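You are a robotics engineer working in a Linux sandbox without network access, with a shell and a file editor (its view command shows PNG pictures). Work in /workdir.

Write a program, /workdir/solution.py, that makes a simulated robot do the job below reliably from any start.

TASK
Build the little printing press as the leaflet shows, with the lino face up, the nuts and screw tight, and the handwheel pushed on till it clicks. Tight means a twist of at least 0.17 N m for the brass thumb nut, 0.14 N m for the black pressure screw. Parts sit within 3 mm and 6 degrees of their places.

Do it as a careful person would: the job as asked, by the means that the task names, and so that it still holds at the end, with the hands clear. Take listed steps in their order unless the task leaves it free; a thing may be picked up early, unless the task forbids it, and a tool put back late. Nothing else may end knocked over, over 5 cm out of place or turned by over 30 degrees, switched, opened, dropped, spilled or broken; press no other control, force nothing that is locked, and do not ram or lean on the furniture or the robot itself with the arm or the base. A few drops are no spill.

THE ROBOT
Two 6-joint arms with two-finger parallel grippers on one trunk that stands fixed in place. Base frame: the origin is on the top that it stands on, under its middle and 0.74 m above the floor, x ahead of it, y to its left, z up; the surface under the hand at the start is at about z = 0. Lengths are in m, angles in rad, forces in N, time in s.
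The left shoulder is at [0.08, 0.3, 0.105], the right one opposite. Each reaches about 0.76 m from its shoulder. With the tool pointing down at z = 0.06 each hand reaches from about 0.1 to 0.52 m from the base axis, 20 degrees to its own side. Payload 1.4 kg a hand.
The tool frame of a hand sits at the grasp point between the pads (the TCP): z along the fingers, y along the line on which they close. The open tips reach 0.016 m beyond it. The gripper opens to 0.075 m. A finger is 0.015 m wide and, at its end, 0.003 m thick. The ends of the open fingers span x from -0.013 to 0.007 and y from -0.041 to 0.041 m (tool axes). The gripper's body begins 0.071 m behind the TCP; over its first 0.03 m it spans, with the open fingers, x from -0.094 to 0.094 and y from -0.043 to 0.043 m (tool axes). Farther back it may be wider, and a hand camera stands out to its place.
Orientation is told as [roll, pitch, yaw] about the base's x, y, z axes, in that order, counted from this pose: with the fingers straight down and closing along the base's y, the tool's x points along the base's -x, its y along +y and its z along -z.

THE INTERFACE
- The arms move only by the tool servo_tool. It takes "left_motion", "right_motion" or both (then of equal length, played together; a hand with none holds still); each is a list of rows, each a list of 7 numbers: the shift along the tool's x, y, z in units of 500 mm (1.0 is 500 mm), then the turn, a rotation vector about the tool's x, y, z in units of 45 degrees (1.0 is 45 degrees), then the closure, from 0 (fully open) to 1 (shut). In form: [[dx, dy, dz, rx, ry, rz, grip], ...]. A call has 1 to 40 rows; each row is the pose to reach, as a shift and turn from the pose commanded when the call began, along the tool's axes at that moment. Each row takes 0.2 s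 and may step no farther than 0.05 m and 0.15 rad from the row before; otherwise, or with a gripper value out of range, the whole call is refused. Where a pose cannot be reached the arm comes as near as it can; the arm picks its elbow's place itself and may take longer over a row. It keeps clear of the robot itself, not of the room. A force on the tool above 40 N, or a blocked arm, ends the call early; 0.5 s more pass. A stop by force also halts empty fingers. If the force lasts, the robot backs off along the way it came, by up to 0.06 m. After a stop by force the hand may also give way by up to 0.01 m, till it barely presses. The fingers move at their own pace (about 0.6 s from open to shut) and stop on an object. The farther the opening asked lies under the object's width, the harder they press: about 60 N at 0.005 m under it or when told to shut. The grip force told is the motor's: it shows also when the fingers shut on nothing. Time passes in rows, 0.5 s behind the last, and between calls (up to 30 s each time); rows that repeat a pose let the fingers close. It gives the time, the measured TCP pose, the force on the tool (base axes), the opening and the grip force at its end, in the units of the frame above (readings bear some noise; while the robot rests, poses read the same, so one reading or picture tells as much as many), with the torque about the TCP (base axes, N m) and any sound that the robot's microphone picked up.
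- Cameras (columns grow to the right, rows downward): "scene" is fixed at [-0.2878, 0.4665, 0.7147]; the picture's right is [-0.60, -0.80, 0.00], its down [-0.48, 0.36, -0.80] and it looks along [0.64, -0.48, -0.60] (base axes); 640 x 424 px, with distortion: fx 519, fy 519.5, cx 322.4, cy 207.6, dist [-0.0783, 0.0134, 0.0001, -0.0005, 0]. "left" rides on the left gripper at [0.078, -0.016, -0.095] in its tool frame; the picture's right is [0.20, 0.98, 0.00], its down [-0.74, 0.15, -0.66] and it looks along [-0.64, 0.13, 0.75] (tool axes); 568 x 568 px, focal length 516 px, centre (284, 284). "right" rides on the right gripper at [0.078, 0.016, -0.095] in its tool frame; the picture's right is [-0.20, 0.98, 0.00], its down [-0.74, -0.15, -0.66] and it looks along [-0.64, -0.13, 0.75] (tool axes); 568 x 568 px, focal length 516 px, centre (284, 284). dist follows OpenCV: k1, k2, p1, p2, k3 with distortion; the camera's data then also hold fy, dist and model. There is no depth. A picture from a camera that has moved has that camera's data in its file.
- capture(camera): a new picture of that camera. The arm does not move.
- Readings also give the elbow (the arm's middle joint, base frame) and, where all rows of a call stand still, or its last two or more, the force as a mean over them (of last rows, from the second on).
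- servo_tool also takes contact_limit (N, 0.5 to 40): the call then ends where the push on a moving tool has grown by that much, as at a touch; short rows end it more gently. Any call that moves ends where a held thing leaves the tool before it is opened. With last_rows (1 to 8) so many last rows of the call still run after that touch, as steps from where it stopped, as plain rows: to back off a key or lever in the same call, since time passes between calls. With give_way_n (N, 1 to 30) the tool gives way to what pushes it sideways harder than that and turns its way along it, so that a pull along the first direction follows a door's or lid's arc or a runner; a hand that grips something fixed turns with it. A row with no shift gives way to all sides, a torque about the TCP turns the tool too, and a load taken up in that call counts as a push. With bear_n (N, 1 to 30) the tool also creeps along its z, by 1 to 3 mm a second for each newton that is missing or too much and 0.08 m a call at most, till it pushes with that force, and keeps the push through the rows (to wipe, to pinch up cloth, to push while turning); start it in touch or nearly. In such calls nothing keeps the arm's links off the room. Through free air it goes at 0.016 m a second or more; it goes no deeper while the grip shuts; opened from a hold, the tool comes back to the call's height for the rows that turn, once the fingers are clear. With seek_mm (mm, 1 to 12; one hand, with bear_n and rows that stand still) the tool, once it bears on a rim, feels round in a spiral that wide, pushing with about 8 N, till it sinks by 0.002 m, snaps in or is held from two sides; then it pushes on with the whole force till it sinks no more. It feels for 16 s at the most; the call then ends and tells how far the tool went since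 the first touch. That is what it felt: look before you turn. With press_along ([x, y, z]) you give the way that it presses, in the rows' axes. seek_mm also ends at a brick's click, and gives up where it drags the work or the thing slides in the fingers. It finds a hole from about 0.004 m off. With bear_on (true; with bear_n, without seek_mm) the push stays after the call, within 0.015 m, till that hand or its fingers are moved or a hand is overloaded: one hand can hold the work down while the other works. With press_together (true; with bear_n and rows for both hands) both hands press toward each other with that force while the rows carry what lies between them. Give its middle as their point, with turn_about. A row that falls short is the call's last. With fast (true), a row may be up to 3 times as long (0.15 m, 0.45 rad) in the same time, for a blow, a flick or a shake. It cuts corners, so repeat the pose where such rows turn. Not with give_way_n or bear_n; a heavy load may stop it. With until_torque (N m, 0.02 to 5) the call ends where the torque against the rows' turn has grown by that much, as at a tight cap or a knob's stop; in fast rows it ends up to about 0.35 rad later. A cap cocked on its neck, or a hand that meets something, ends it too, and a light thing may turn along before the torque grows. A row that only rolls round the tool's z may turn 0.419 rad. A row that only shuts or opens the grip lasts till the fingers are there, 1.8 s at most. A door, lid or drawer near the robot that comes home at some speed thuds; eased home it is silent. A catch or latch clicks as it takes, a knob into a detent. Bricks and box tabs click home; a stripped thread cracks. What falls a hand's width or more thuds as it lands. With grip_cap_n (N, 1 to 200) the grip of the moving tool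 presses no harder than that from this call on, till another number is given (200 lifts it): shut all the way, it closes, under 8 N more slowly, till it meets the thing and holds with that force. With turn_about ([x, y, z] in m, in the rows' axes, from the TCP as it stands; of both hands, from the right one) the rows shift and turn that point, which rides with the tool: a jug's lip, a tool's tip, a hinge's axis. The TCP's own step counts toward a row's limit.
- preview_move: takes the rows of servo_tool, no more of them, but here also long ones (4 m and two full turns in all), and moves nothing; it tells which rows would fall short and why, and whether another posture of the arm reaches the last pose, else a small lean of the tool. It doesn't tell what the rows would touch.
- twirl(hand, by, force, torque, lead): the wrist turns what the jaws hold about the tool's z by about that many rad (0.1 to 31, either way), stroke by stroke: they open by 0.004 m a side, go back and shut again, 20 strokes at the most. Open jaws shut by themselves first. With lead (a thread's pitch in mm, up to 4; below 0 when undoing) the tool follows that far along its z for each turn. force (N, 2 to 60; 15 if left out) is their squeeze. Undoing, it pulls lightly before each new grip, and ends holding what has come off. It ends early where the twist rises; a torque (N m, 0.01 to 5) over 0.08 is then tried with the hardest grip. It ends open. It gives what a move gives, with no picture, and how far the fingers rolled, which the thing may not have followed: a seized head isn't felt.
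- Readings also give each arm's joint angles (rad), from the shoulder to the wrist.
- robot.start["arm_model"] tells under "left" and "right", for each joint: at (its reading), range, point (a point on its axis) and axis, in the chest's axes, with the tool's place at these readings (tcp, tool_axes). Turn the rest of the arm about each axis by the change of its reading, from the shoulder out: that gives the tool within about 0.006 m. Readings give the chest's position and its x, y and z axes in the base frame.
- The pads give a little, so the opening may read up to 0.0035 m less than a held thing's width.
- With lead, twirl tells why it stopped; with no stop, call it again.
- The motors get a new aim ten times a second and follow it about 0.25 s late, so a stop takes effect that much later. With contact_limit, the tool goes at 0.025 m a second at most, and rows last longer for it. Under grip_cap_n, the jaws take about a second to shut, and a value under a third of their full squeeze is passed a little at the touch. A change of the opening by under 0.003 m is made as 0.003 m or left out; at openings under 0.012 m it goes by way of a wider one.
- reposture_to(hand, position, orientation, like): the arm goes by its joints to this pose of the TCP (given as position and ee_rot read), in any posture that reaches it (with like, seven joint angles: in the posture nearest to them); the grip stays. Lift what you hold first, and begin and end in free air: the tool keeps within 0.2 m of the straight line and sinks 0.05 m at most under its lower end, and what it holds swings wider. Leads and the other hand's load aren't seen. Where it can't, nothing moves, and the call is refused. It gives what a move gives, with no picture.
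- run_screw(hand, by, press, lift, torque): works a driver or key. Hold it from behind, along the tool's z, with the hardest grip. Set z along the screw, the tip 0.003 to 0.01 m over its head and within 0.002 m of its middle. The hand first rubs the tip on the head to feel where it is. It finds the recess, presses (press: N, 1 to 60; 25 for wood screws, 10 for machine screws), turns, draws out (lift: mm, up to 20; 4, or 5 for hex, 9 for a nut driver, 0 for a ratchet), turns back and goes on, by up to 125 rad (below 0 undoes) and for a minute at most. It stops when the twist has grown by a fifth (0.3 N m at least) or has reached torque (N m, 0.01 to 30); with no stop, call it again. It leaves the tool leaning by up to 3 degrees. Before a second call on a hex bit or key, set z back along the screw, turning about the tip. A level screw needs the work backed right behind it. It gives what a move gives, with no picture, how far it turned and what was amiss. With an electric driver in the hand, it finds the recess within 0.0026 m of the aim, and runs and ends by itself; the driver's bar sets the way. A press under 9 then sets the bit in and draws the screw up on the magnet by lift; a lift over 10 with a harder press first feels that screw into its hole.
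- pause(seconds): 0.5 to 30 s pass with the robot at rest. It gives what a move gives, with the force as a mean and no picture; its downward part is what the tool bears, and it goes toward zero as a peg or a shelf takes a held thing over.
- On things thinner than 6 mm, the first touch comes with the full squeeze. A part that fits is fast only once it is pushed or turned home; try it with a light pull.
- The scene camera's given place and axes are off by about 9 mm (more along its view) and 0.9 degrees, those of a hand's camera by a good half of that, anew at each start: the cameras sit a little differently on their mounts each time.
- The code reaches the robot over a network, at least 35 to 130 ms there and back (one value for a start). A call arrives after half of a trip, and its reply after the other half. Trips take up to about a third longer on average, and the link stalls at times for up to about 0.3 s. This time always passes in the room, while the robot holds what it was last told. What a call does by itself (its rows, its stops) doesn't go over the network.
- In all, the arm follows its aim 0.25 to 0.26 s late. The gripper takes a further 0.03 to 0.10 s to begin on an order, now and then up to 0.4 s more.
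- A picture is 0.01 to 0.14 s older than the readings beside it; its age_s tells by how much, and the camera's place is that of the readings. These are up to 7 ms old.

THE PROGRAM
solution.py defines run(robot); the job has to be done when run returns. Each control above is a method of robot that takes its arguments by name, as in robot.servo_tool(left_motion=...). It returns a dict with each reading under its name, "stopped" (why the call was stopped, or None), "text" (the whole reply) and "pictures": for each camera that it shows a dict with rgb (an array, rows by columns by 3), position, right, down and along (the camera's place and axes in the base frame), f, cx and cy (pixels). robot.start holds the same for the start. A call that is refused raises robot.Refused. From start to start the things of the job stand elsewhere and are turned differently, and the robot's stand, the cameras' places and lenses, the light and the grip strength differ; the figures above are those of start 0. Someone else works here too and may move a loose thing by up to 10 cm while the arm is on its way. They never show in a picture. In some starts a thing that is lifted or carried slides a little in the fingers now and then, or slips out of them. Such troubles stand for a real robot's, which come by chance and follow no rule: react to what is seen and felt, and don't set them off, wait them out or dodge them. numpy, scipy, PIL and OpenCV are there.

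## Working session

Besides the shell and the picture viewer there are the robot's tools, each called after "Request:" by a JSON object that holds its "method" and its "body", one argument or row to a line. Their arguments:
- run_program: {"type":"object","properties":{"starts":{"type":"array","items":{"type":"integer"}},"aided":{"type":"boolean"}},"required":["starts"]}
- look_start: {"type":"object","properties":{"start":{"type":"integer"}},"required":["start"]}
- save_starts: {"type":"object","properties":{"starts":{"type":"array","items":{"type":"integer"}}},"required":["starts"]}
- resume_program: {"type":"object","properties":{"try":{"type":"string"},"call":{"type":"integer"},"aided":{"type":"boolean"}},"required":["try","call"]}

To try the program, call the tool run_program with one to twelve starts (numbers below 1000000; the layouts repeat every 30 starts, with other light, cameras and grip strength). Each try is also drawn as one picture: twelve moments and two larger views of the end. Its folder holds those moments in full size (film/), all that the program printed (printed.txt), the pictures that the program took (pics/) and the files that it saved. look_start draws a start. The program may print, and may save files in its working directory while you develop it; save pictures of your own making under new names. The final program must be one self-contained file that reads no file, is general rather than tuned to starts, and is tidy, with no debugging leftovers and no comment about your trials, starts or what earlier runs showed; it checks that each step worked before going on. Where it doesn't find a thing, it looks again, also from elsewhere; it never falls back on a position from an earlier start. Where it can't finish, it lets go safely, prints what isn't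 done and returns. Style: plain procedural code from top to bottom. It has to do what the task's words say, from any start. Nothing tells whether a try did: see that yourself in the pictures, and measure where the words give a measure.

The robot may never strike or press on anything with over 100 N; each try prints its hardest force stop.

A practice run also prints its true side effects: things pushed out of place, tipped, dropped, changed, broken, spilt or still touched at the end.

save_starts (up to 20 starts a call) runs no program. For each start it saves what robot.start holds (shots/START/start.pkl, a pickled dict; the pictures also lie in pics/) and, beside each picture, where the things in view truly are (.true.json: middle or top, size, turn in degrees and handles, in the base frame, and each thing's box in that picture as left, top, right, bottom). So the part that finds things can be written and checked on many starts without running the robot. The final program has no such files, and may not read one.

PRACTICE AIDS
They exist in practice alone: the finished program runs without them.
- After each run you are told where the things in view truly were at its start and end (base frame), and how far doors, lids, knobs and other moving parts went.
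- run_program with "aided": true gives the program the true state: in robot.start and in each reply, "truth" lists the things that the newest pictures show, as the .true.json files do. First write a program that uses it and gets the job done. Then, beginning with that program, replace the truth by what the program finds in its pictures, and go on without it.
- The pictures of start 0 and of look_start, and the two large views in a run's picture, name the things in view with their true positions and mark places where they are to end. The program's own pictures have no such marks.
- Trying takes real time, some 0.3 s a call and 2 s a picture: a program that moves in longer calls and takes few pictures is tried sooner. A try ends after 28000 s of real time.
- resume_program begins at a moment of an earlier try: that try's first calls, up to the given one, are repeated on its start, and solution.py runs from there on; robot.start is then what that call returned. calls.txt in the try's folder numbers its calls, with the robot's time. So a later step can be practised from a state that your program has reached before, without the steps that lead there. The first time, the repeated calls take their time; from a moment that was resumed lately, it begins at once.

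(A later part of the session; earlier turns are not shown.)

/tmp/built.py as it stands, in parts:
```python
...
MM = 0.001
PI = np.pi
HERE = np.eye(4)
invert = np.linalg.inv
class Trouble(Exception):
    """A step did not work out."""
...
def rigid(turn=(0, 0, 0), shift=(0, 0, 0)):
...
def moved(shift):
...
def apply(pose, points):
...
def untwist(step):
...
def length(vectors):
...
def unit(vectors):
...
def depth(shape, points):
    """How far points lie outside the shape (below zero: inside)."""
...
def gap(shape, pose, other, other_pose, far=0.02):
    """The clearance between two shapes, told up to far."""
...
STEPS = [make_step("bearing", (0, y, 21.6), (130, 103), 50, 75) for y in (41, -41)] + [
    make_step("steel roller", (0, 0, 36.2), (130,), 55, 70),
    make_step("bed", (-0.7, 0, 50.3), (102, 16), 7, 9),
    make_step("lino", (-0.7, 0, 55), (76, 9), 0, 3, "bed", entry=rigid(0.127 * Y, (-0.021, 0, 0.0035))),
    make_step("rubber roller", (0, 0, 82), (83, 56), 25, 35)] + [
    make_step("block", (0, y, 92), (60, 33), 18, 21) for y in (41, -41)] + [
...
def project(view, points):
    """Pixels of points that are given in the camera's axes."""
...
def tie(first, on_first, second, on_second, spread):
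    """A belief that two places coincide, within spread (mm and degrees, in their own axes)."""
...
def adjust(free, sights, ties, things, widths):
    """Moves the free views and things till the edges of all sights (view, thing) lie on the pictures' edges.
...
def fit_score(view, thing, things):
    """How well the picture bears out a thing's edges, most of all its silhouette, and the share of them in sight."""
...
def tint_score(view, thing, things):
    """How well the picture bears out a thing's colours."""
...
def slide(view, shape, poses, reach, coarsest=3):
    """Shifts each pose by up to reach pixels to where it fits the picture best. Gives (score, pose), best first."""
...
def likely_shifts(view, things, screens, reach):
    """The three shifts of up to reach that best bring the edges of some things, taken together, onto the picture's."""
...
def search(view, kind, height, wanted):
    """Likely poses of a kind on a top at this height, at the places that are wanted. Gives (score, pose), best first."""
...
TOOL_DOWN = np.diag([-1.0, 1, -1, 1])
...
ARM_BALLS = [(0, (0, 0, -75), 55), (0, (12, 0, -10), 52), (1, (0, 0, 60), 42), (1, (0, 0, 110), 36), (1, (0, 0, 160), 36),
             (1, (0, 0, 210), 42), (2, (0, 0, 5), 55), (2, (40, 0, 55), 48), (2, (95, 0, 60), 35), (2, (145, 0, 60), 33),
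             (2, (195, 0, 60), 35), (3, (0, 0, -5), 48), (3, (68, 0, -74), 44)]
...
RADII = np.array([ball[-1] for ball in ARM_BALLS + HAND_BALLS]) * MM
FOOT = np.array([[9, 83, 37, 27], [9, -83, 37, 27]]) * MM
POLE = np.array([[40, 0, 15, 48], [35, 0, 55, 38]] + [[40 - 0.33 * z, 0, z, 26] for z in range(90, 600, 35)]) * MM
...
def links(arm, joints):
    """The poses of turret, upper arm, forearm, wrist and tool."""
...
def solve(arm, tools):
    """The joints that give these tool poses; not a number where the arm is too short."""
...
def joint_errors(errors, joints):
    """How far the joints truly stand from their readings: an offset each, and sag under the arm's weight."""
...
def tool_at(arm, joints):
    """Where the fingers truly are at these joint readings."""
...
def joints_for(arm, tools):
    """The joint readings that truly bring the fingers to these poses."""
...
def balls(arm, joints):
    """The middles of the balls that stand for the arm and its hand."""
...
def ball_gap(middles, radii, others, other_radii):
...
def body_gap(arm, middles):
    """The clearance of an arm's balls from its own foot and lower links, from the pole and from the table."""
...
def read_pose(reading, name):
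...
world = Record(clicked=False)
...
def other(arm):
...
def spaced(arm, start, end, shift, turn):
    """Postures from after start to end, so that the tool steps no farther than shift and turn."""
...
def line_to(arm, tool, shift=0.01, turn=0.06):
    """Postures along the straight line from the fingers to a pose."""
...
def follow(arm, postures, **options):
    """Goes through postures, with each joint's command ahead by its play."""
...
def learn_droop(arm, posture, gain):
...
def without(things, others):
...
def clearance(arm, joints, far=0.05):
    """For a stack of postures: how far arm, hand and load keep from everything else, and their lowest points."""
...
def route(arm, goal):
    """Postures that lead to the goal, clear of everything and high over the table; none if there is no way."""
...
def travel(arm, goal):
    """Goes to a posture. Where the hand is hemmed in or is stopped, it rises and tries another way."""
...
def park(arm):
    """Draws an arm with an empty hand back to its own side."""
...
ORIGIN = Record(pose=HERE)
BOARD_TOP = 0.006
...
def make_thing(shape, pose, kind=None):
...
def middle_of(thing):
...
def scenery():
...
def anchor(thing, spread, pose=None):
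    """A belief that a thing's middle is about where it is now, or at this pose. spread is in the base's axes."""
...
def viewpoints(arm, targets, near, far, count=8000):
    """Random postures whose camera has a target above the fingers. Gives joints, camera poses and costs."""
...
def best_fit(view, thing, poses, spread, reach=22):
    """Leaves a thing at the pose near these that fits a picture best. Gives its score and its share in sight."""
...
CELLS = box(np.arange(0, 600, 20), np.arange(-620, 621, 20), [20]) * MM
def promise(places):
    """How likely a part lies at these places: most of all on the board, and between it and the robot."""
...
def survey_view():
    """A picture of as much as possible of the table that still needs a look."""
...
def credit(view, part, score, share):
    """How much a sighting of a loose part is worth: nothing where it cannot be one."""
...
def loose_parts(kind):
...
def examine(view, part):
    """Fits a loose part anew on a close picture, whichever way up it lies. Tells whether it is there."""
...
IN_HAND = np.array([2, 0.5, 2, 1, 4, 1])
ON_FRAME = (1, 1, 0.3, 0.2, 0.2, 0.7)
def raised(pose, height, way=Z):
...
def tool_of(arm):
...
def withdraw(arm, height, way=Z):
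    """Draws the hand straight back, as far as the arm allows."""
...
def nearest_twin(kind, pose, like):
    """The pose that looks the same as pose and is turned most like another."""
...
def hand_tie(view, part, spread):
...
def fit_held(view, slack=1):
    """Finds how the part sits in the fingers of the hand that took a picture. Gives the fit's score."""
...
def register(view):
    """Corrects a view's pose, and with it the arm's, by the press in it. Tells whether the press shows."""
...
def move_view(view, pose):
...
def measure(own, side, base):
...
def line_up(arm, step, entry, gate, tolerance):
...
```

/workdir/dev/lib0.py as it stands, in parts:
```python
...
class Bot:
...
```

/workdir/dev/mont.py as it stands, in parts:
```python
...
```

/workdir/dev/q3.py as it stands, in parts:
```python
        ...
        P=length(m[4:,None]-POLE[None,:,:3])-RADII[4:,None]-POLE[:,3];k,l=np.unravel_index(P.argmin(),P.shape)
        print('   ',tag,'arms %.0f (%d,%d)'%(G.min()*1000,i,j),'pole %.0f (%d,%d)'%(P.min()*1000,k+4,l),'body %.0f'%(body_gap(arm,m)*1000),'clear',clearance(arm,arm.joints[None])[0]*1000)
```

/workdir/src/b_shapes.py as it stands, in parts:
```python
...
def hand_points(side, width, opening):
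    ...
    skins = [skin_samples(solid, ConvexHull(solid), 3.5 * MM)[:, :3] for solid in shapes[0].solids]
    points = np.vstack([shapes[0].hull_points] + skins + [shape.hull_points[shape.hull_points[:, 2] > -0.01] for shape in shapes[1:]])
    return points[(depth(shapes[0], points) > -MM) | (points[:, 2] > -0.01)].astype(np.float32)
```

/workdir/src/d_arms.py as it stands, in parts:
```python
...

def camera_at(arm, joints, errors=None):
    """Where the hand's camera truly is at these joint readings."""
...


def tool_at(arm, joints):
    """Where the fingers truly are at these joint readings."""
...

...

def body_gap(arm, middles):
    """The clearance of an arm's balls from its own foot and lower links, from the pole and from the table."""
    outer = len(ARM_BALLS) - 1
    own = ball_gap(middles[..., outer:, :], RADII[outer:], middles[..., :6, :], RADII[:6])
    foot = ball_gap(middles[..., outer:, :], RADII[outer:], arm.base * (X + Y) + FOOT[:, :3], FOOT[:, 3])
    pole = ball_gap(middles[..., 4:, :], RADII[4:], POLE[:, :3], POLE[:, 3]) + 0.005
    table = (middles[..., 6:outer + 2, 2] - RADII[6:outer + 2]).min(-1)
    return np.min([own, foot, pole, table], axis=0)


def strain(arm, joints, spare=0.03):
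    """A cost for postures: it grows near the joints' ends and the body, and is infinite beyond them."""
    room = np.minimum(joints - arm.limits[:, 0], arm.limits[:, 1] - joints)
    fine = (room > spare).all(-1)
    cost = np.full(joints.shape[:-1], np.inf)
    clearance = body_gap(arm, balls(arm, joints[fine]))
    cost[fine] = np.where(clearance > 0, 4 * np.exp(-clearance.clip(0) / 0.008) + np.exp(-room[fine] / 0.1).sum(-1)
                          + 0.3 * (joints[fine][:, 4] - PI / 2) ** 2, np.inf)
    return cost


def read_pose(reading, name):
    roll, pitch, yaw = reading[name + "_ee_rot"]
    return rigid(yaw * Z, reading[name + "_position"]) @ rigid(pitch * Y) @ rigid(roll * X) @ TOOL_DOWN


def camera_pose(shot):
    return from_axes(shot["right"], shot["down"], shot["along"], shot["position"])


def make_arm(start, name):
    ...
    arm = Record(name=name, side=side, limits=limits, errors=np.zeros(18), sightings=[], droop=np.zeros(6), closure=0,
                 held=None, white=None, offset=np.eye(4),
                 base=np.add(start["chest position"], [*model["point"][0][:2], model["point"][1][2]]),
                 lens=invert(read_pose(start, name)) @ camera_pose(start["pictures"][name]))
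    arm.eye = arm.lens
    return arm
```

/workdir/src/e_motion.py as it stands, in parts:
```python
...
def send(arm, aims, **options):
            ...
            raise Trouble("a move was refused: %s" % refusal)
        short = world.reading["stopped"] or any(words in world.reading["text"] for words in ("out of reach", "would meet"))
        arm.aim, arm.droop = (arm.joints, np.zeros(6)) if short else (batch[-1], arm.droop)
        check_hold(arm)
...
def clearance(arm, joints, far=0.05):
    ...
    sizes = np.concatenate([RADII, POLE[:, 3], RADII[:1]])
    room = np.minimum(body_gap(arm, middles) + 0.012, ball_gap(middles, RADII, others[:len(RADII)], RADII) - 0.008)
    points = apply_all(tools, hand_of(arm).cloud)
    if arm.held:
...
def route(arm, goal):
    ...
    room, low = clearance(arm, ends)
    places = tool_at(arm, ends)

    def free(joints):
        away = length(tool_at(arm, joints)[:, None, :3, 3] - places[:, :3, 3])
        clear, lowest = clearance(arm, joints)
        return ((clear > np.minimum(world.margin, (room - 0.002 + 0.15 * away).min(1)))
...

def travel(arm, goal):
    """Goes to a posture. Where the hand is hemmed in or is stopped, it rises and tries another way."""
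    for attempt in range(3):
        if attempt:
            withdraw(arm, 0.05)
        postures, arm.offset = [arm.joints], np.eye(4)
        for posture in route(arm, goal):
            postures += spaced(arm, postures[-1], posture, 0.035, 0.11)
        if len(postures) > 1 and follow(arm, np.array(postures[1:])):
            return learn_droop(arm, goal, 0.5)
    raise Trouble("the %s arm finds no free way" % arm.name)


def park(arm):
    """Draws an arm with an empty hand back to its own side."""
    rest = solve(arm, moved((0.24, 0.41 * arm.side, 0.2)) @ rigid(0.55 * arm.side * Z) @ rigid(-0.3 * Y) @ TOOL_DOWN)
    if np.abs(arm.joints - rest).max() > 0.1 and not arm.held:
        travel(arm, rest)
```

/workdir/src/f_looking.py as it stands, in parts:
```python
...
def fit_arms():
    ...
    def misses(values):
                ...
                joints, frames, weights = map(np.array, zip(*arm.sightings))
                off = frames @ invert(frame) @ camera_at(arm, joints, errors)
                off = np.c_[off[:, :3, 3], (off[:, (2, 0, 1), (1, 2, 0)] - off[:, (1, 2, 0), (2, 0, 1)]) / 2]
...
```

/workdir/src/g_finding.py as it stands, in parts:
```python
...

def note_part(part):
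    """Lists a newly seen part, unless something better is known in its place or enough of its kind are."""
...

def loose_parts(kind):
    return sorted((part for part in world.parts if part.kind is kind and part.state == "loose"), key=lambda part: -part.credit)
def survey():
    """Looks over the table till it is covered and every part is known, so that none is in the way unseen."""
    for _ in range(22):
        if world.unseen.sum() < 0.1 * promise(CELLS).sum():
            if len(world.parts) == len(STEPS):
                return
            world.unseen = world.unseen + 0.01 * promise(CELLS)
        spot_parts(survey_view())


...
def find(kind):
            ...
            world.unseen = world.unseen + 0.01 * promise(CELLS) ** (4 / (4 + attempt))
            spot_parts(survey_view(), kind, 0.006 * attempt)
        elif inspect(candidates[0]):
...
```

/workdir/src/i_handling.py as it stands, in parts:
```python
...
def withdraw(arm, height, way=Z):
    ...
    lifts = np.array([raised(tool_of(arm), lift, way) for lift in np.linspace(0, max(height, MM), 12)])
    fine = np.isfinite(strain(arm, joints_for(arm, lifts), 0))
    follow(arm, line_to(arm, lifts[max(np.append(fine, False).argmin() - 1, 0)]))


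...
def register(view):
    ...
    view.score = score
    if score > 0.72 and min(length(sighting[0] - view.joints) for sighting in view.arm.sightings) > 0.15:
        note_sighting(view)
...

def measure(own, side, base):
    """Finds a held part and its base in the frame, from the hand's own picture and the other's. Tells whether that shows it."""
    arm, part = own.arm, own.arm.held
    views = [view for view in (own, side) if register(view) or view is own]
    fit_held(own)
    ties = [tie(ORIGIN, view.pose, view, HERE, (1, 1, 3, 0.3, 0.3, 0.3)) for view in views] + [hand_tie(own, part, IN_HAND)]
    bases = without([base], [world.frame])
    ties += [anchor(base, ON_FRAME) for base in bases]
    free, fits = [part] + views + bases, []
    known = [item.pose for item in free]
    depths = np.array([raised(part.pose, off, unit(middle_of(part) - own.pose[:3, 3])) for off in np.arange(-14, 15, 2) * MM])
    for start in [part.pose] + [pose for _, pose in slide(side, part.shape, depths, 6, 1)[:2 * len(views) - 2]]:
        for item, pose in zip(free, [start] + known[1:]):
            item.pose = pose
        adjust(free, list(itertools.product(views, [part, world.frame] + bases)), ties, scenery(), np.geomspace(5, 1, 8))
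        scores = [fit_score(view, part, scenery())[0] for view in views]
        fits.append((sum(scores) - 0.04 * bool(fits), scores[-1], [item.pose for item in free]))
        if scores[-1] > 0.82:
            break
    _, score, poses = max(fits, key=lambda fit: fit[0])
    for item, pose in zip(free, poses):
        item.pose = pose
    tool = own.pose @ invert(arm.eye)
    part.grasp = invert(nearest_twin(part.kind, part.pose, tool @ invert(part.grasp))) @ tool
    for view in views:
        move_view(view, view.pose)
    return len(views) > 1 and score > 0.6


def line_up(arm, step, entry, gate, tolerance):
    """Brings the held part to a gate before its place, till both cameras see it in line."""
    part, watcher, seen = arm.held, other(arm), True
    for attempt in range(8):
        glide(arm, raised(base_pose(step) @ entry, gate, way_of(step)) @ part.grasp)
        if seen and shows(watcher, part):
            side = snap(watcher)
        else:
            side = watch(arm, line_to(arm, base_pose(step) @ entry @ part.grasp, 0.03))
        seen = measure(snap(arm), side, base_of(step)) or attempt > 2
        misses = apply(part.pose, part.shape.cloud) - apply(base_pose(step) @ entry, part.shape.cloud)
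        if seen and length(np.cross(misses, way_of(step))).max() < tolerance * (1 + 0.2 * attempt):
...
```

View /workdir/pics/a.png

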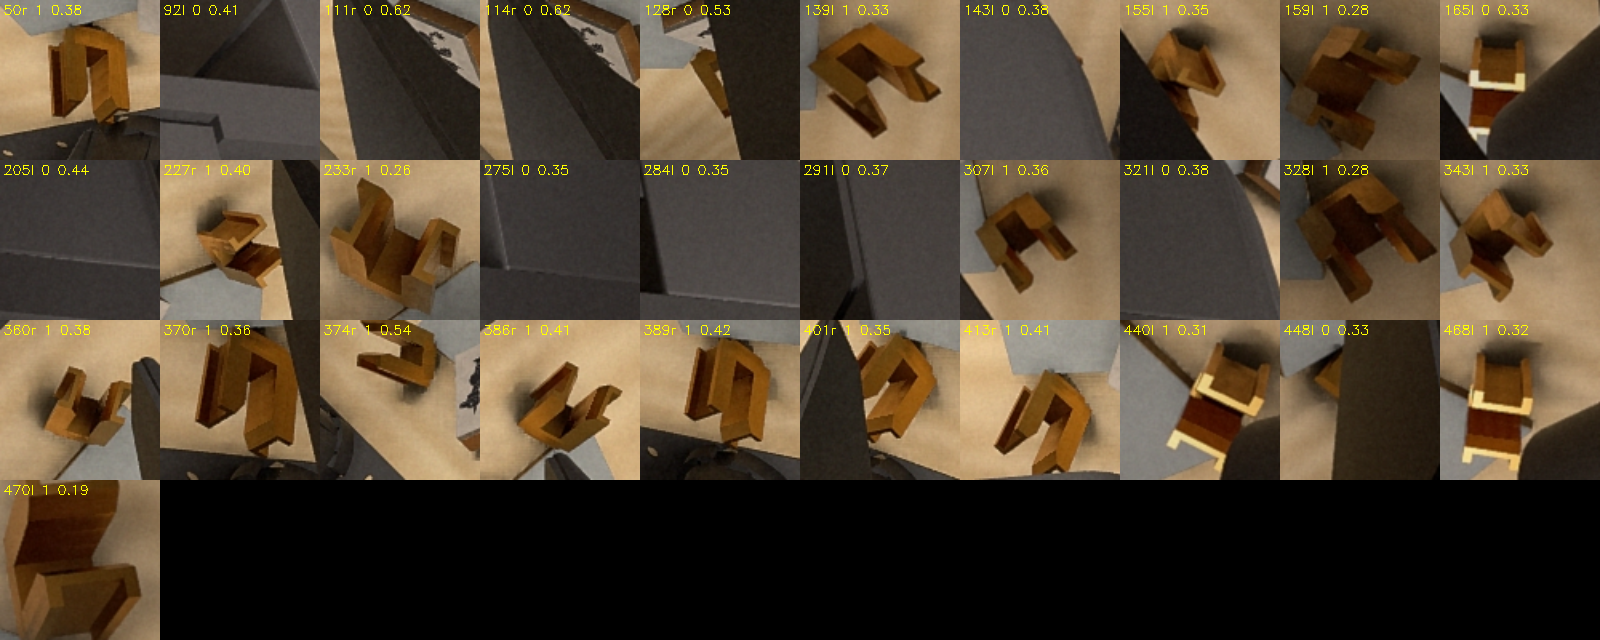

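```bash
cd /workdir/dev; export OMP_NUM_THREADS=1 OPENBLAS_NUM_THREADS=1; cat > q5.py <<'E'
from ds import *
from mont import mont
run='029:6';P=np.array([0.144,0.274,0.02]);ims=[]
for n in (50,139,159,227,233,307,328,343,360,370,386,389,413,440):
    v=state_at(run,n);kind=world.kinds['bearing'];eye=v.pose[:3,3]
    found=search(v,kind,BOARD_TOP+0.003,lambda place:length(place-eye)<0.5 and abs(place[1])<0.65)
    u0=project(v,apply(invert(v.pose),P))
    near=[(k,s,p) for k,(s,p) in enumerate(found) if length(project(v,apply(invert(v.pose)@p,kind.shape.centre))-u0)<25]
    print(n,u0.round(),len(found),'top %.2f'%(found[0][0] if found else 0),[(k,round(float(s),2)) for k,s,p in near[:4]],end=' ')
    if near:
        part=make_thing(kind.shape,HERE,kind);world.parts=[p for p in world.parts if p.state!='loose']
        fit=best_fit(v,part,[p for _,_,p in near[:3]],(20,20,5,8,8,20));print('fit %.2f %.2f'%fit,'tint %.2f'%tint_score(v,part,scenery()),'credit %.2f'%credit(v,part,*fit),rel(part.pose),end='');ims.append(overlay(v,[part],'',200))
    print()
mont(ims,7)
E
python q5.py
```

```text
50 [151. 213.] 18 top 0.70 [(0, 0.7), (1, 0.64), (2, 0.63), (3, 0.51)] fit 0.58 1.00 tint 0.90 credit 0.00 [-180.9  353.3    1.4  -28.2  -84.5  -29.8]
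139 [507. 278.] 15 top 0.63 [(0, 0.63), (1, 0.62), (2, 0.62), (3, 0.62)] fit 0.57 1.00 tint 0.89 credit 0.00 [-185.4  346.3    8.6    5.3   -8.6   28.6]
159 [521. 151.] 15 top 0.51 [(1, 0.51), (4, 0.49), (5, 0.49)] fit 0.50 0.97 tint 0.50 credit 0.00 [-177.   361.9   13.3   18.1  -89.5   21.4]
227 [444. 251.] 27 top 0.61 [(1, 0.61), (3, 0.58), (5, 0.58), (6, 0.57)] fit 0.47 0.90 tint 0.66 credit 0.00 [-209.4  332.5   24.1  -93.4  -37.6 -100.7]
233 [100. 154.] 15 top 0.56 [(0, 0.56), (1, 0.54), (2, 0.54), (3, 0.54)] fit 0.51 1.00 tint 0.60 credit 0.00 [-191.   347.7    3.4   -0.1   -6.6   50.2]
307 [448. 320.] 18 top 0.60 [(0, 0.6), (1, 0.56), (2, 0.56)] fit 0.62 1.00 tint 0.46 credit 0.00 [-178.3  338.2    9.6   33.1 -111.1 -123.4]
328 [527. 374.] 9 top 0.56 [(0, 0.56), (1, 0.55), (2, 0.53)] fit 0.58 0.95 tint 0.53 credit 0.00 [-180.6  333.1   12.6   32.1 -101.  -123.5]
343 [509. 281.] 12 top 0.52 [(0, 0.52), (2, 0.52), (3, 0.52), (9, 0.5)] fit 0.48 0.97 tint 0.61 credit 0.00 [-180.1  361.9  -20.4   -9.2    1.3   26.5]
360 [432. 217.] 6 top 0.58 [(0, 0.58), (1, 0.58), (2, 0.57)] fit 0.52 0.89 tint 0.65 credit 0.00 [-190.8  334.6   27.6  -59.2  -83.1  -70.8]
370 [483. 488.] 12 top 0.45 [] 
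386 [474. 158.] 9 top 0.66 [(0, 0.66), (1, 0.64), (2, 0.63), (3, 0.61)] fit 0.52 0.91 tint 0.65 credit 0.00 [-176.6  351.4    2.1  -76.8  -78.5  -79.9]
389 [427. 518.] 6 top 0.47 [] 
413 [251. 543.] 9 top 0.47 [] 
440 [546. 356.] 36 top 0.75 [(3, 0.69), (4, 0.67), (5, 0.66)] fit 0.72 0.99 tint 0.60 credit 0.85 [-191.8  351.3    9.5    2.5   -3.5   26.6]
```

View /workdir/pics/a.png

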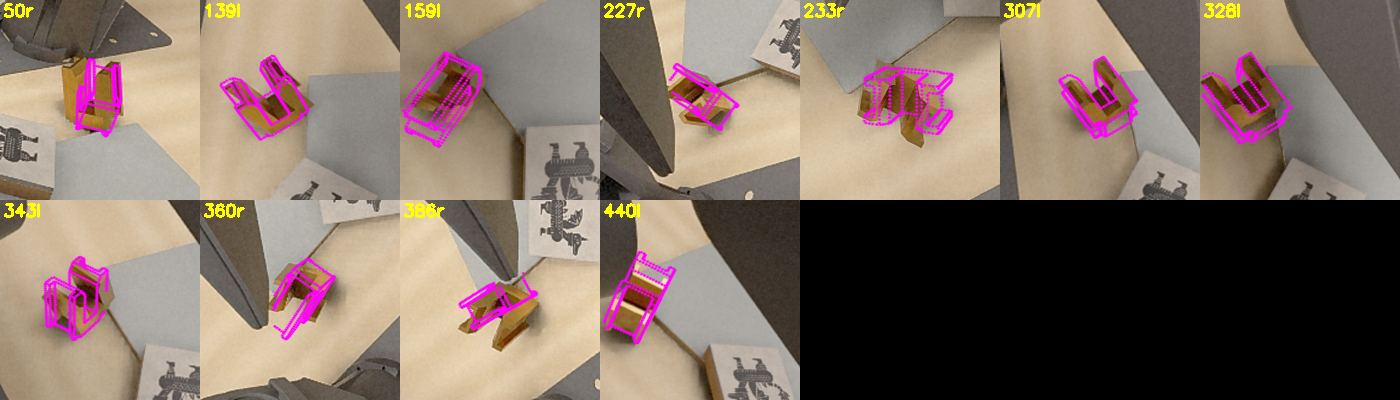

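```bash
cd /workdir/dev; export OMP_NUM_THREADS=1 OPENBLAS_NUM_THREADS=1; cat > /tmp/e1.py <<'E'
import sys;sys.path.insert(0,'/workdir/dev')
from ed import *
cut(G,'def note_part(part):','def loose_parts(kind):','''def missing(kind, parts):
    return sum(step.name == kind.name for step in STEPS) - sum(part.kind is kind for part in parts)


def note_part(part):
    """Lists a newly seen part, unless something better is known in its place or enough of its kind are."""
    rivals = [rival for rival in world.parts if rival.state != "held" and (
        length(middle_of(rival) - middle_of(part)) < 0.015 or gap(rival.shape, rival.pose, part.shape, part.pose) < -0.004)]
    if not missing(part.kind, without(world.parts, rivals)):
        rivals += loose_parts(part.kind)[-1:] or [world.frame]
    if all(rival.state == "loose" and rival.credit < part.credit for rival in rivals):
        world.parts = without(world.parts, rivals) + [part]


def spot_parts(view, leniency=0):
    """Searches a picture for parts. With leniency, the missing kinds are sought leaning, too, and on weaker signs."""
    eye = view.pose[:3, 3]
    for kind in world.kinds.values():
        slack, tried = leniency * (missing(kind, world.parts) > 0), []
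        found = search(view, kind, BOARD_TOP + 0.003, lambda place: length(place - eye) < 0.5 and abs(place[1]) < 0.65)
        found = [(apply(pose, kind.shape.centre), pose) for score, pose in found if score > (0.5 if slack else 0.58)]
        for place, guess in found:
            if len(tried) < 4 and all(length(place - earlier) > 0.03 for earlier in tried):
                tried.append(place)
                part = make_thing(kind.shape, HERE, kind)
                known, world.parts = world.parts, [rival for rival in world.parts if rival.state != "loose"]
                fit = best_fit(view, part, [pose for near, pose in found if length(near - place) < 0.02][:3], (20, 20, 5, 8, 8, 20))
                part.credit = credit(view, part, *fit)
                if slack and part.credit < 1.1 and all(length(middle_of(rival) - place) > 0.02 for rival in known):
                    part.pose = guess
                    examine(view, part)
                world.parts = known
                if part.credit > 1.1 - slack:
                    note_part(part)


''')
sub(G,'''    for _ in range(22):
        if world.unseen.sum() < 0.1 * promise(CELLS).sum():
            if len(world.parts) == len(STEPS):
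                return
            world.unseen = world.unseen + 0.01 * promise(CELLS)
        spot_parts(survey_view())
''','''    leniency = 0
    for _ in range(24):
        if world.unseen.sum() < 0.1 * promise(CELLS).sum():
            if len(world.parts) == len(STEPS):
                return
            world.unseen, leniency = world.unseen + 0.01 * promise(CELLS), 0.01
        spot_parts(survey_view(), leniency)
''')
sub(G,'spot_parts(survey_view(), kind, 0.006 * attempt)','spot_parts(survey_view(), 0.01 + 0.005 * attempt)')
E
cat ed.py; python /tmp/e1.py; cat > q6.py <<'E'
from ds import *
import time
run='029:6'
for n in (50,139,159,227,233,307,328,343,360,370,386,389,413,440):
    v=state_at(run,n);t=time.time();before=list(world.parts);spot_parts(v,0.01)
    print(n,'%.0f s'%(time.time()-t),[(p.kind.name,round(float(p.credit),2),rel(p.pose)) for p in without(world.parts,before) if missing(p.kind,before)>0])
E
python q6.py
```

```text
def sub(f,a,b,every=False):
    f='/workdir/'+f;s=open(f).read();assert a in s,(f,a);open(f,'w').write(s.replace(a,b) if every else s.replace(a,b,1))
def cut(f,a,b,new=''):
    f='/workdir/'+f;s=open(f).read();i=s.index(a);j=s.index(b,i+1) if b else len(s);open(f,'w').write(s[:i]+new+s[j:])
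A,B,C,CS,D,E,F,G,H,I,J,Z=['src/'+n+'.py' for n in 'a_geometry b_shapes c_vision c_with_search d_arms e_motion f_looking g_finding h_planning i_handling j_screwing z_run'.split()]
50 6 s [('lino', 1.47, array([-171.9,  280.3,   -2. ,    0.4,    1.1,   54.3]))]
139 5 s [('bearing', 1.4, array([-182.1,  358.2,   -3.9,    4.7,  -21.1,   24.6]))]
159 4 s [('bearing', 1.27, array([-181.5,  357.8,   -3.3,    4.7,  -21.5,   24.8]))]
227 7 s [('bearing', 1.24, array([-184.1,  359.4,   -1.4,    5.5,  -21.2,   24.6]))]
233 2 s []
307 4 s [('bearing', 1.35, array([-178.7,  359.3,   -4.4,    4.7,  -21.9,   24.6]))]
328 6 s [('bearing', 1.28, array([-182.8,  356. ,   -0.9,    0.1,  -22.3,   23.9]))]
343 7 s [('bearing', 1.22, array([-178.1,  358. ,   -4.6,    4.6,  -21.4,   24.5]))]
360 5 s [('bearing', 1.39, array([-182.2,  359.6,   -3.2,    5.3,  -21.4,   23.9]))]
370 2 s []
386 5 s [('bearing', 1.34, array([-181.1,  362.9,   -5. ,    4.5,  -21.3,   24.4]))]
389 2 s []
413 3 s []
440 7 s []
```

```bash
cd /workdir/dev; export OMP_NUM_THREADS=1 OPENBLAS_NUM_THREADS=1; cat > q7.py <<'E'
from ds import *
for a in sys.argv[1:]:
    run,c=a.rsplit(':',1);c=int(c)
    n=max(int(f[-8:-4]) for f in glob.glob(rundir(run)+'/v/*.pkl') if int(f[-8:-4])<=c)
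    v=state_at(run,n);L=pickle.load(open(rundir(run)+'/calls.pkl','rb'));name,kw,r=L[c-2]
    for x in world.arms: x.joints=solve(x,read_pose(r,x.name));x.opening=r[x.name+'_gripper_width']
    arm=[x for x in world.arms if x.held][0];part=arm.held;part.pose=tool_of(arm)@invert(part.grasp);w=other(arm)
    path=line_to(arm,raised(tool_of(arm),-0.076),0.03);swept=balls(arm,path).reshape(-1,3)
    joints,cameras,costs=viewpoints(w,middle_of(part),0.19+part.shape.radius/2,0.37)
    room=ball_gap(balls(w,joints),RADII,swept,np.tile(RADII,len(path)))
    ok=np.nonzero(room>0.015)[0];cl=np.array([np.ravel(clearance(w,joints[k:k+1])) for k in ok])
    print(a,n,arm.name,part.kind.name,arm.joints.round(2),len(joints),len(ok),(cl[:,0]>0.0144).sum(),((cl[:,0]>0.0144)&(cl[:,1]>0.042)).sum())
    for k,c in list(zip(ok,cl))[:8]: print('   ',joints[k].round(2),c*1000,cameras[k][:3,3].round(2))
E
python q7.py 029:6:613 029:10:241 027:16:465 027:20:272
```

```text
029:6:613 608 left lino [-1.27  0.5   1.18  1.37  1.14  1.9 ] 368 2 0 0
    [-0.12 -0.15  1.95  1.28  0.47  0.49] [  2.615 176.385] [ 0.2  -0.22  0.31]
    [ 0.24 -1.14  2.11  1.23  1.2  -1.71] [  6.75 214.01] [ 0.17 -0.37  0.29]
029:10:241 237 left lino [-1.24  0.75  0.68  1.41  0.99 -1.2 ] 281 2 0 0
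    [ 1.   -1.    2.    1.32  1.8   0.61] [  8.476 214.894] [ 0.02 -0.24  0.25]
    [ 1.04 -1.03  2.01  1.33  1.83  0.72] [ 12.494 213.578] [ 0.02 -0.24  0.25]Traceback (most recent call last):
  File "/workdir/dev/q7.py", line 6, in <module>
    for x in world.arms: x.joints=solve(x,read_pose(r,x.name));x.opening=r[x.name+'_gripper_width']
                                          ~~~~~~~~~^^^^^^^^^^
  File "/tmp/built.py", line 814, in read_pose
    roll, pitch, yaw = reading[name + "_ee_rot"]
                       ~~~~~~~^^^^^^^^^^^^^^^^^^
KeyError: 'left_ee_rot'
```

```bash
cd /workdir/dev; cat mb.py; cat dv.py | head -30; nproc; free -g | head -2; du -sh ../runs; df -h /workdir | tail -1
```

```text
# python mb.py RUNS steps every [verbose] : benchmark of measure against the truth
from ds import *
import ds,st
st.__dict__['note_sighting']=lambda v:0
ks=list(map(int,sys.argv[2].split(',')));R=[];every=int(sys.argv[3]);ims=[]
for i,(run,n,k,l) in enumerate(x for x in lines(sys.argv[1].split(','),'measure') if x[2] in ks):
    if i%every: continue
    own,side=pair(run,n);arm=own.arm;p=arm.held;step=STEPS[k];base=base_of(step);g0=p.grasp.copy();o0=own.pose.copy()
    tr=own.truth+side.truth;own.truth=tr;t=true_of(own,p.kind.name,middle_of(p));b=true_of(own,step.base or 'frame')
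    if not t or not b: continue
    bm=lambda: middle_of(base)*[1,1,1]
    want=np.array(t['centre'])-b['centre'];old=apply(logged_pose(l),p.shape.centre)-bm()
    t0=time.time();r=measure(own,side,base);e=(middle_of(p)-bm()-want)*1000;e0=(old-want)*1000
    tilt=np.degrees(np.arccos(abs(p.pose[2,2])))-t['tilt'];sc=[fit_score(v,p,scenery())[0] for v in (own,side)]
    R.append((k,length(e0[:2]),length(e[:2]),e[2],tilt,*sc,time.time()-t0,r))
    if len(sys.argv)>4 and length(e[:2])>float(sys.argv[4]):
        print(run,n,e0.round(1),e.round(1),'tilt %.0f'%tilt,np.round(sc,2),r,'grasp',mm(invert(g0)@p.grasp),'view',mm(invert(o0)@own.pose)[:3]);ims+=[overlay(v,[p,world.frame]+[base]*(base is not world.frame),run[4:]) for v in (own,side)]
R=np.array(R)
for k in ks:
    r=R[R[:,0]==k]
    if len(r): print(STEPS[k].name,len(r),'old',np.percentile(r[:,1],[50,90,100]).round(1),'new',np.percentile(r[:,2],[50,90,100]).round(1),'z %.1f+-%.1f'%(r[:,3].mean(),r[:,3].std()),'tilt %.1f'%np.sqrt((r[:,4]**2).mean()),'scores',np.percentile(r[:,5],[10,50]).round(2),np.percentile(r[:,6],[10,50]).round(2),'%.1fs'%r[:,7].mean(),'unseen %d'%(r[:,8]==0).sum(),r[r[:,8]==0,2].round(0)[:8])
if ims:
    from mont import mont
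    mont(ims[:12],4)
# dev helpers
import sys,pickle,glob,time; sys.path.insert(0,'/workdir/dev')
import numpy as np, cv2
from mont import mont,bright,load
np.set_printoptions(linewidth=200,suppress=True,precision=3)
def build(*names):
    src=''.join(open(f).read() for f in sorted(glob.glob('/workdir/src/*.py')) if not names or f.split('/')[-1][0] in names)
    open('/tmp/built.py','w').write(src); g={'__name__':'built'}; exec(compile(src,'/tmp/built.py','exec'),g); del g['__name__'],g['__doc__']; return g
def overlay(g,view,things,scale=2,crop=None,gam=0.6,pad=14,size=None,occl=None):
    im=(255*(view.rgb/255.)**gam).astype(np.uint8)
    U=[g['edge_pixels'](view,g['invert'](view.pose)@t.pose,g['seen_edges'](view,t,things if occl is None else occl))[1] for t in things]
    if crop is None:
        u=U[0] if len(U[0]) else np.array([[0,0],[568,568]]);c=(u.min(0)+u.max(0))/2;r=min(284,(u.max(0)-u.min(0)).max()/2+pad);c=c.clip(r,568-r)
        crop=[int(c[0]-r),int(c[1]-r),int(c[0]+r),int(c[1]+r)]
    if size: scale=size/(crop[2]-crop[0])
    im=cv2.resize(im[crop[1]:crop[3],crop[0]:crop[2]],None,fx=scale,fy=scale,interpolation=cv2.INTER_CUBIC if scale>1 else cv2.INTER_AREA)
    for k,uv in enumerate(U):
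        for u in uv: cv2.circle(im,tuple((((u-crop[:2]+0.5)*scale-0.5)*16).astype(int)),12,[(255,0,255),(0,255,255),(255,255,0),(0,80,255)][k%4],-1,cv2.LINE_AA,4)
    return np.ascontiguousarray(im[::-1,::-1])
2
               total        used        free      shared  buff/cache   available
Mem:               3           0           3           0           0           3
9.9G	../runs
/dev/vda        252G   13G   69G  16% /
```

```bash
cd /workdir/dev; export OMP_NUM_THREADS=1 OPENBLAS_NUM_THREADS=1; cat > /tmp/e2.py <<'E'
import sys;sys.path.insert(0,'/workdir/dev')
from ed import *
# calibration without the passing offset
cut(D,'def camera_at(arm, joints, errors=None):','def tool_at(arm, joints):','''def modelled_camera(arm, joints, errors):
    return links(arm, joints + joint_errors(errors, joints))[-1] @ arm.lens @ untwist(errors[12:])


def camera_at(arm, joints):
    """Where the hand's camera truly is at these joint readings. The offset is what the last picture added to the model."""
    return arm.offset @ modelled_camera(arm, joints, arm.errors)


''')
sub(F,'camera_at(arm, joints, errors)','modelled_camera(arm, joints, errors)')
# the other arm at rest is in the way
cut(D,'def body_gap(arm, middles):','def read_pose(','''def body_gap(arm, middles):
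    """The clearance of an arm's balls from its own foot and lower links, the pole, the other arm at rest and the table."""
    outer = len(ARM_BALLS) - 1
    own = ball_gap(middles[..., outer:, :], RADII[outer:], middles[..., :6, :], RADII[:6])
    foot = ball_gap(middles[..., outer:, :], RADII[outer:], arm.base * (X + Y) + FOOT[:, :3], FOOT[:, 3])
    pole = ball_gap(middles[..., 4:, :], RADII[4:], POLE[:, :3], POLE[:, 3]) + 0.005
    neighbour = ball_gap(middles[..., outer - 1:, :], RADII[outer - 1:], arm.neighbour, RADII[:7]) - 0.022
    table = (middles[..., 6:outer + 2, 2] - RADII[6:outer + 2]).min(-1)
    return np.min([own, foot, pole, neighbour, table], axis=0)


def barred(arm, joints):
    """Which postures are near one in which the arm was held up."""
    return (length((joints[..., None, :] - arm.bars) * [1, 1, 1, 0.5, 0.5, 0.3]) < 0.08).any(-1)


def strain(arm, joints, spare=0.03):
    """A cost for postures: it grows near the joints' ends, the body and the other shoulder, and is infinite beyond them."""
    room = np.minimum(joints - arm.limits[:, 0], arm.limits[:, 1] - joints)
    fine = (room > spare).all(-1) & ~barred(arm, joints)
    cost = np.full(joints.shape[:-1], np.inf)
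    middles = balls(arm, joints[fine])
    clearance, apart = body_gap(arm, middles), length(middles[:, 11:14, :2] - arm.neighbour[0, :2]).min(1)
    cost[fine] = np.where(clearance > 0, 4 * np.exp(-clearance.clip(0) / 0.008) + 3 * np.exp((0.13 - apart) / 0.04)
                          + np.exp(-room[fine] / 0.1).sum(-1) + 0.3 * (joints[fine][:, 4] - PI / 2) ** 2, np.inf)
    return cost


''')
sub(D,'held=None, white=None, offset=np.eye(4),','held=None, white=None, offset=np.eye(4), bars=np.zeros((0, 6)),')
sub(D,'''    arm.eye = arm.lens
''','''    arm.eye = arm.lens
    arm.rest = solve(arm, moved((0.24, 0.41 * side, 0.2)) @ rigid(0.55 * side * Z) @ rigid(-0.3 * Y) @ TOOL_DOWN)
    arm.neighbour = balls(arm, arm.rest)[:7] * (1 - 2 * Y)
''')
sub(E,'''    rest = solve(arm, moved((0.24, 0.41 * arm.side, 0.2)) @ rigid(0.55 * arm.side * Z) @ rigid(-0.3 * Y) @ TOOL_DOWN)
    if np.abs(arm.joints - rest).max() > 0.1 and not arm.held:
        travel(arm, rest)''','''    if np.abs(arm.joints - arm.rest).max() > 0.1 and not arm.held:
        travel(arm, arm.rest)''')
sub(E,'''        short = world.reading["stopped"] or any(words in world.reading["text"] for words in ("out of reach", "would meet"))
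''','''        short = world.reading["stopped"] or "out of reach" in world.reading["text"]
        if "would meet" in world.reading["text"]:
            arm.bars = np.vstack([arm.bars, arm.joints])
''')
sub(E,'''    room = np.minimum(body_gap(arm, middles) + 0.012, ball_gap(middles, RADII, others[:len(RADII)], RADII) - 0.008)
''','''    room = np.minimum(body_gap(arm, middles) + 0.01, ball_gap(middles, RADII, others[:len(RADII)], RADII) - 0.008)
    room = np.where(barred(arm, joints), np.minimum(room, 0), room)
''')
sub(E,'''    places = tool_at(arm, ends)

    def free''','''    places = tool_at(arm, ends)
    if room[1] < -0.005:
        return []

    def free''')
cut(E,'def travel(arm, goal):','def park(arm):','''def travel(arm, goal):
    """Goes to a posture. Where the hand is hemmed in it rises, where it is held up it backs off, and it tries another way."""
    for _ in range(3):
        postures, arm.offset = [arm.joints], np.eye(4)
        for posture in route(arm, goal):
            postures += spaced(arm, postures[-1], posture, 0.035, 0.11)
        if len(postures) > 1 and follow(arm, np.array(postures[1:])):
            return learn_droop(arm, goal, 0.5)
        back = postures[:length(postures - arm.joints).argmin()][:-4:-1]
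        if back:
            follow(arm, np.array(spaced(arm, arm.joints, back[0], 0.035, 0.11) + back[1:]))
        else:
            withdraw(arm, 0.05)
    raise Trouble("the %s arm finds no free way" % arm.name)


''')
# the whole fingers sweep
sub(B,'''    points = np.vstack([shapes[0].hull_points] + skins + [shape.hull_points[shape.hull_points[:, 2] > -0.01] for shape in shapes[1:]])
    return points[(depth(shapes[0], points) > -MM) | (points[:, 2] > -0.01)].astype(np.float32)''','''    points = np.vstack([shapes[0].hull_points] + skins)
    closing = np.vstack([shape.hull_points for shape in shapes[1:]])
    return np.vstack([points[depth(shapes[0], points) > -MM], closing[closing[:, 2] > -0.01], closing[::3]]).astype(np.float32)''')
E
python /tmp/e2.py; cat >> st.py <<'E'
_ls=load_state
def load_state(d):
    _ls(d)
    for arm in world.arms:
        if not hasattr(arm,'rest'):
            arm.bars=np.zeros((0,6));arm.rest=solve(arm,moved((0.24,0.41*arm.side,0.2))@rigid(0.55*arm.side*Z)@rigid(-0.3*Y)@TOOL_DOWN);arm.neighbour=balls(arm,arm.rest)[:7]*(1-2*Y)
E
python q3.py 029:12:323 029:14:178 029:6:614 027:8:304 027:17:120; (time python mb.py 029 0,1,4,8,9,10 3 > /tmp/mb0.txt) 2>&1 | grep real; cat /tmp/mb0.txt
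```

```text
029:12:323 right [ 1.39  0.49  1.66  0.19  1.43 -0.12] [ 0.56 -0.3   1.75  1.36  1.56  0.01] body
    true arms 24 (15,2) pole 57 (25,0) body 1 clear [11.38]
    read arms 19 (15,2) pole 55 (25,0) body -3 clear [6.72]
029:14:178 left [-1.56  0.77  1.07  1.24  0.99  1.51] [-0.56 -0.29  1.75  1.38  1.57 -0.01] other
    true arms -6 (12,3) pole 62 (7,8) body -29 clear [-18.71]
    read arms -12 (12,3) pole 61 (7,8) body -34 clear [-24.36]
029:6:614 left [-1.54  0.79  0.97  1.41  1.    1.68] [-0.55 -0.29  1.75  1.36  1.56  0.  ] other
    true arms -12 (12,3) pole 57 (7,8) body -33 clear [-23.06]
    read arms -5 (12,3) pole 64 (7,8) body -27 clear [-16.92]
027:8:304 left [-1.4   0.83  1.02  1.13  0.84 -1.32] [-0.55 -0.29  1.75  1.37  1.57  0.  ] body
    true arms 25 (12,2) pole 83 (6,6) body 3 clear [12.62]
    read arms 35 (12,2) pole 88 (6,6) body 13 clear [15.84]
027:17:120 right [ 1.35  0.63  1.37  0.62  1.13 -0.68] [ 0.55 -0.28  1.75  1.38  1.56 -0.01] body
    true arms 31 (16,1) pole 112 (25,0) body 10 clear [5.43]
    read arms 23 (15,2) pole 110 (25,0) body 1 clear [7.99]
real	1m10.629s
bearing 19 old [0.8 1.5 1.7] new [0.8 1.5 1.7] z -0.7+-0.3 tilt 0.6 scores [0.89 0.92] [0.77 0.84] 0.4s unseen 0 []
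bearing 12 old [0.9 1.5 1.5] new [0.9 1.5 1.5] z -0.6+-0.3 tilt 0.5 scores [0.89 0.93] [0.73 0.87] 0.3s unseen 0 []
lino 23 old [0.7 3.  4.3] new [0.7 3.  4.3] z -0.7+-1.9 tilt 2.4 scores [0.75 0.86] [0.61 0.79] 0.8s unseen 3 [0. 1. 1.]
yoke 16 old [0.7 4.4 6.3] new [0.6 3.5 4.5] z -0.1+-1.8 tilt 2.1 scores [0.72 0.79] [0.54 0.83] 0.8s unseen 4 [3. 3. 5. 4.]
bridge 17 old [ 8.1 13.7 15.4] new [ 8.2 13.7 15.4] z -1.0+-3.4 tilt 2.5 scores [0.95 0.96] [0.29 0.45] 0.7s unseen 10 [ 8.  8.  9.  8.  8.  8. 10. 14.]
nut 6 old [0.5 1.5 1.6] new [0.5 1.5 1.7] z -0.2+-0.2 tilt 0.6 scores [0.92 0.94] [0.62 0.64] 0.5s unseen 0 []
```

```bash
cd /workdir/dev; export OMP_NUM_THREADS=1 OPENBLAS_NUM_THREADS=1; cat > /tmp/e3.py <<'E'
import sys;sys.path.insert(0,'/workdir/dev')
from ed import *
cut(D,'def body_gap(arm, middles):','def read_pose(','''def body_gap(arm, joints, middles):
    """The clearance of an arm's balls from the robot itself, from the table, and from postures in which it was held up."""
    outer = len(ARM_BALLS) - 1
    own = ball_gap(middles[..., outer:, :], RADII[outer:], middles[..., :6, :], RADII[:6])
    foot = ball_gap(middles[..., outer:, :], RADII[outer:], arm.base * (X + Y) + FOOT[:, :3], FOOT[:, 3])
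    pole = ball_gap(middles[..., 4:, :], RADII[4:], POLE[:, :3], POLE[:, 3]) + 0.005
    neighbour = ball_gap(middles[..., outer - 1:, :], RADII[outer - 1:], arm.neighbour, RADII[:7]) - 0.022
    table = (middles[..., 6:outer + 2, 2] - RADII[6:outer + 2]).min(-1)
    bars = 0.15 * length((joints[..., None, :] - arm.bars) * [1, 1, 1, 0.5, 0.5, 0.3]).min(-1, initial=9) - 0.01
    return np.min([own, foot, pole, neighbour, table, bars], axis=0)


def joint_room(arm, joints):
    return np.minimum(joints - arm.limits[:, 0], arm.limits[:, 1] - joints)


def strain(arm, joints, spare=0.03):
    """A cost for postures: it grows near the joints' ends, the body and the other shoulder, and is infinite beyond them."""
    cost, fine = np.full(joints.shape[:-1], np.inf), (joint_room(arm, joints) > spare).all(-1)
    joints = joints[fine]
    middles = balls(arm, joints)
    clearance, apart = body_gap(arm, joints, middles), length(middles[:, 11:14, :2] - arm.neighbour[0, :2]).min(1)
    cost[fine] = np.where(clearance > 0, 4 * np.exp(-clearance.clip(0) / 0.008) + 3 * np.exp((0.13 - apart) / 0.04)
                          + np.exp(-joint_room(arm, joints) / 0.1).sum(-1) + 0.3 * (joints[:, 4] - PI / 2) ** 2, np.inf)
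    return cost


''')
sub(E,'''body_gap(arm, middles) + 0.01, ball_gap(middles, RADII, others[:len(RADII)], RADII) - 0.008)
    room = np.where(barred(arm, joints), np.minimum(room, 0), room)
''','''body_gap(arm, joints, middles) + 0.01, ball_gap(middles, RADII, others[:len(RADII)], RADII) - 0.008)
''')
sub(I,'''    fine = np.isfinite(strain(arm, joints_for(arm, lifts), 0))
    follow(arm, line_to(arm, lifts[max(np.append(fine, False).argmin() - 1, 0)]))
''','''    joints = joints_for(arm, lifts)
    worth = np.isfinite(strain(arm, joints, 0)) + np.linspace(1, 1.5, len(lifts))
    follow(arm, line_to(arm, lifts[(worth * (joint_room(arm, joints) > 0).all(1)).argmax()]))
''')
cut(I,'def measure(own, side, base):','def line_up(','''def measure(own, side, base):
    """Finds a held part and its base in the frame, from the hand's own picture and the other's. Tells whether that shows it.

    The part hides much of the press from its own hand, so the side view also gets to say where that hand is."""
    arm, part = own.arm, own.arm.held
    views = [own, side] if side and register(side) else [own]
    modelled = own.pose
    register(own)
    fit_held(own)
    bases = without([base], [world.frame])
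    ties = [tie(ORIGIN, view.pose, view, HERE, (1, 1, 3, 0.3, 0.3, 0.3)) for view in views[1:]] + [anchor(base, ON_FRAME) for base in bases]
    free, fits, held = [own, part] + views[1:] + bases, [], invert(own.pose) @ part.pose
    known = [item.pose for item in free]
    starts = [(own.pose, part.pose, 1)]
    if len(views) > 1:
        depths = np.array([raised(part.pose, off, unit(middle_of(part) - own.pose[:3, 3])) for off in np.arange(-14, 15, 2) * MM])
        starts += [(own.pose, pose, 1) for _, pose in slide(side, part.shape, depths, 6, 1)[:2]]
        part.pose = modelled @ held
        shifts = [0 * Z] + likely_shifts(side, [part], scenery(), 0.012)[:2]
        starts += [(moved(shift) @ modelled, moved(shift) @ part.pose, 2) for shift in shifts]
    for eye, start, slack in starts:
        for item, pose in zip(free, [eye, start] + known[2:]):
            item.pose = pose
        beliefs = [tie(ORIGIN, eye, own, HERE, (slack, slack, 3, 0.3, 0.3, 0.3)), hand_tie(own, part, IN_HAND)]
        adjust(free, list(itertools.product(views, [part, world.frame] + bases)), ties + beliefs, scenery(), np.geomspace(5, 1, 8))
        scores = [fit_score(view, part, scenery())[0] for view in views]
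        fits.append((sum(scores) + 0.5 * fit_score(own, world.frame, scenery())[0] - 0.04 * bool(fits), scores[-1], [item.pose for item in free]))
        if scores[-1] > 0.82:
            break
    _, score, poses = max(fits, key=lambda fit: fit[0])
    for item, pose in zip(free, poses):
        item.pose = pose
    tool = own.pose @ invert(arm.eye)
    part.grasp = invert(nearest_twin(part.kind, part.pose, tool @ invert(part.grasp))) @ tool
    for view in views:
        move_view(view, view.pose)
    return len(views) > 1 and score > 0.6


''')
sub(I,"    if score > 0.72 and min(","    if score > 0.72 and not view.arm.held and min(")
E
python /tmp/e3.py; sed -i 's/body_gap(arm,m)/body_gap(arm,arm.joints,m)/' q3.py; grep -n "body_gap" *.py | head; (time python mb.py 029 0,1,4,8,9,10 3 2.5 > /tmp/mb1.txt) 2>&1 | grep real; cat /tmp/mb1.txt
```

```text
q3.py:16:        print('   ',tag,'arms %.0f (%d,%d)'%(G.min()*1000,i,j),'pole %.0f (%d,%d)'%(P.min()*1000,k+4,l),'body %.0f'%(body_gap(arm,arm.joints,m)*1000),'clear',clearance(arm,arm.joints[None])[0]*1000)
refus.py:14:            print(d[14:26],i+1,a.name,a.joints,'other %.0f'%(g.min()*1000),tuple(map(int,k)),'body %.0f'%(body_gap(a,m)*1000),t[:t.index('time:')][-170:].replace('\n',' '))
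x6.py:7:        Q=solve(arm,T);Q=Q[(np.minimum(Q-arm.limits[:,0],arm.limits[:,1]-Q)>0.05).all(1)&(np.abs(Q[:,0])<1.9)][:30000];g=body_gap(arm,balls(arm,Q))
real	1m33.460s
029:1 285 [-2.7  0.8  0.5] [-2.6  0.5  0.7] tilt 0 [0.87 0.77] True grasp [ 1.6  0.3 -2.3 -1.   0.3 -0.5] view [-0.7  0.9  0.8]
029:12 425 [ 3.  -0.4 -0.8] [ 3.1 -0.3 -0.7] tilt 1 [0.91 0.67] True grasp [-0.   0.1  0.   0.2  0.   0.1] view [ 0.   0.3 -0.6]
029:5 468 [-7.7 -3.1  2.2] [-3.  -0.5  1.8] tilt -2 [0.97 0.76] True grasp [ 2.1 -0.1  0.9 -0.1  0.5  0. ] view [ 3.2 -4.1 -3.5]
029:5 525 [-7.6 -2.8  1.9] [-7.7 -2.8  2. ] tilt -4 [0.96 0.36] False grasp [-0. -0.  0.  0. -0. -0.] view [-0.1  0.8 -0. ]
029:5 540 [-8.9 -3.4  1.5] [ 2.  -2.2 -1.6] tilt -0 [0.8  0.86] True grasp [-0.4 -0.5  0.1 -2.2  1.  -1.1] view [13.2 -6.4 -0.3]
029:5 566 [-15.4  -1.1 -10.8] [-2.9 -0.7  0.4] tilt -3 [0.95 0.6 ] False grasp [-0.1 -0.1 -0.  -0.2  0.3 -0. ] view [ 12.1  -0.5 -13. ]
029:7 322 [-0.5 -0.6 -3.5] [-0.9 -2.4  0.3] tilt 5 [0.71 0.87] True grasp [-5.1 -0.6  3.1  0.8 -0.3 -0.2] view [ 0.6  2.6 -0.4]
029:7 499 [ 2.7 -5.7 -3.5] [ 2.9  1.2 -0.2] tilt -9 [0.54 0.6 ] True grasp [-1.6  0.2  5.2  1.1 -0.9 -0.3] view [ 1.7 -0.   0.9]
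029:7 530 [ 3.1 -2.8 -1.6] [ 3.7 -2.6 -3.4] tilt -1 [0.82 0.64] True grasp [ 0.2 -0.  -0.1 -0.1  0.   0.1] view [ 0.  -0.6  1.7]
029:9 330 [ 4.3 -0.1 -1.6] [ 4.3 -0.1 -1.5] tilt 1 [0.84 0.79] True grasp [ 1.9  0.3 -2.8 -0.7  0.3 -0.8] view [-0.   0.1 -0. ]
bearing 19 old [0.8 1.5 1.7] new [0.8 1.5 1.7] z -0.7+-0.3 tilt 0.6 scores [0.9  0.92] [0.78 0.84] 0.6s unseen 0 []
bearing 12 old [0.9 1.5 1.5] new [0.9 1.5 1.5] z -0.6+-0.3 tilt 0.5 scores [0.89 0.93] [0.74 0.87] 0.5s unseen 0 []
lino 23 old [0.7 3.  4.3] new [0.7 2.6 4.3] z -0.2+-1.3 tilt 1.8 scores [0.73 0.85] [0.73 0.86] 1.1s unseen 1 [0.]
yoke 16 old [0.7 4.4 6.3] new [0.6 2.6 4.5] z -0.7+-0.8 tilt 2.2 scores [0.73 0.8 ] [0.64 0.82] 1.1s unseen 0 []
bridge 17 old [ 8.1 13.7 15.4] new [1.1 3.  8.2] z -0.1+-0.9 tilt 1.3 scores [0.76 0.95] [0.69 0.93] 0.9s unseen 2 [8. 3.]
nut 6 old [0.5 1.5 1.6] new [1.  1.5 1.7] z -0.3+-0.2 tilt 0.5 scores [0.91 0.92] [0.62 0.77] 0.8s unseen 1 [2.]
```

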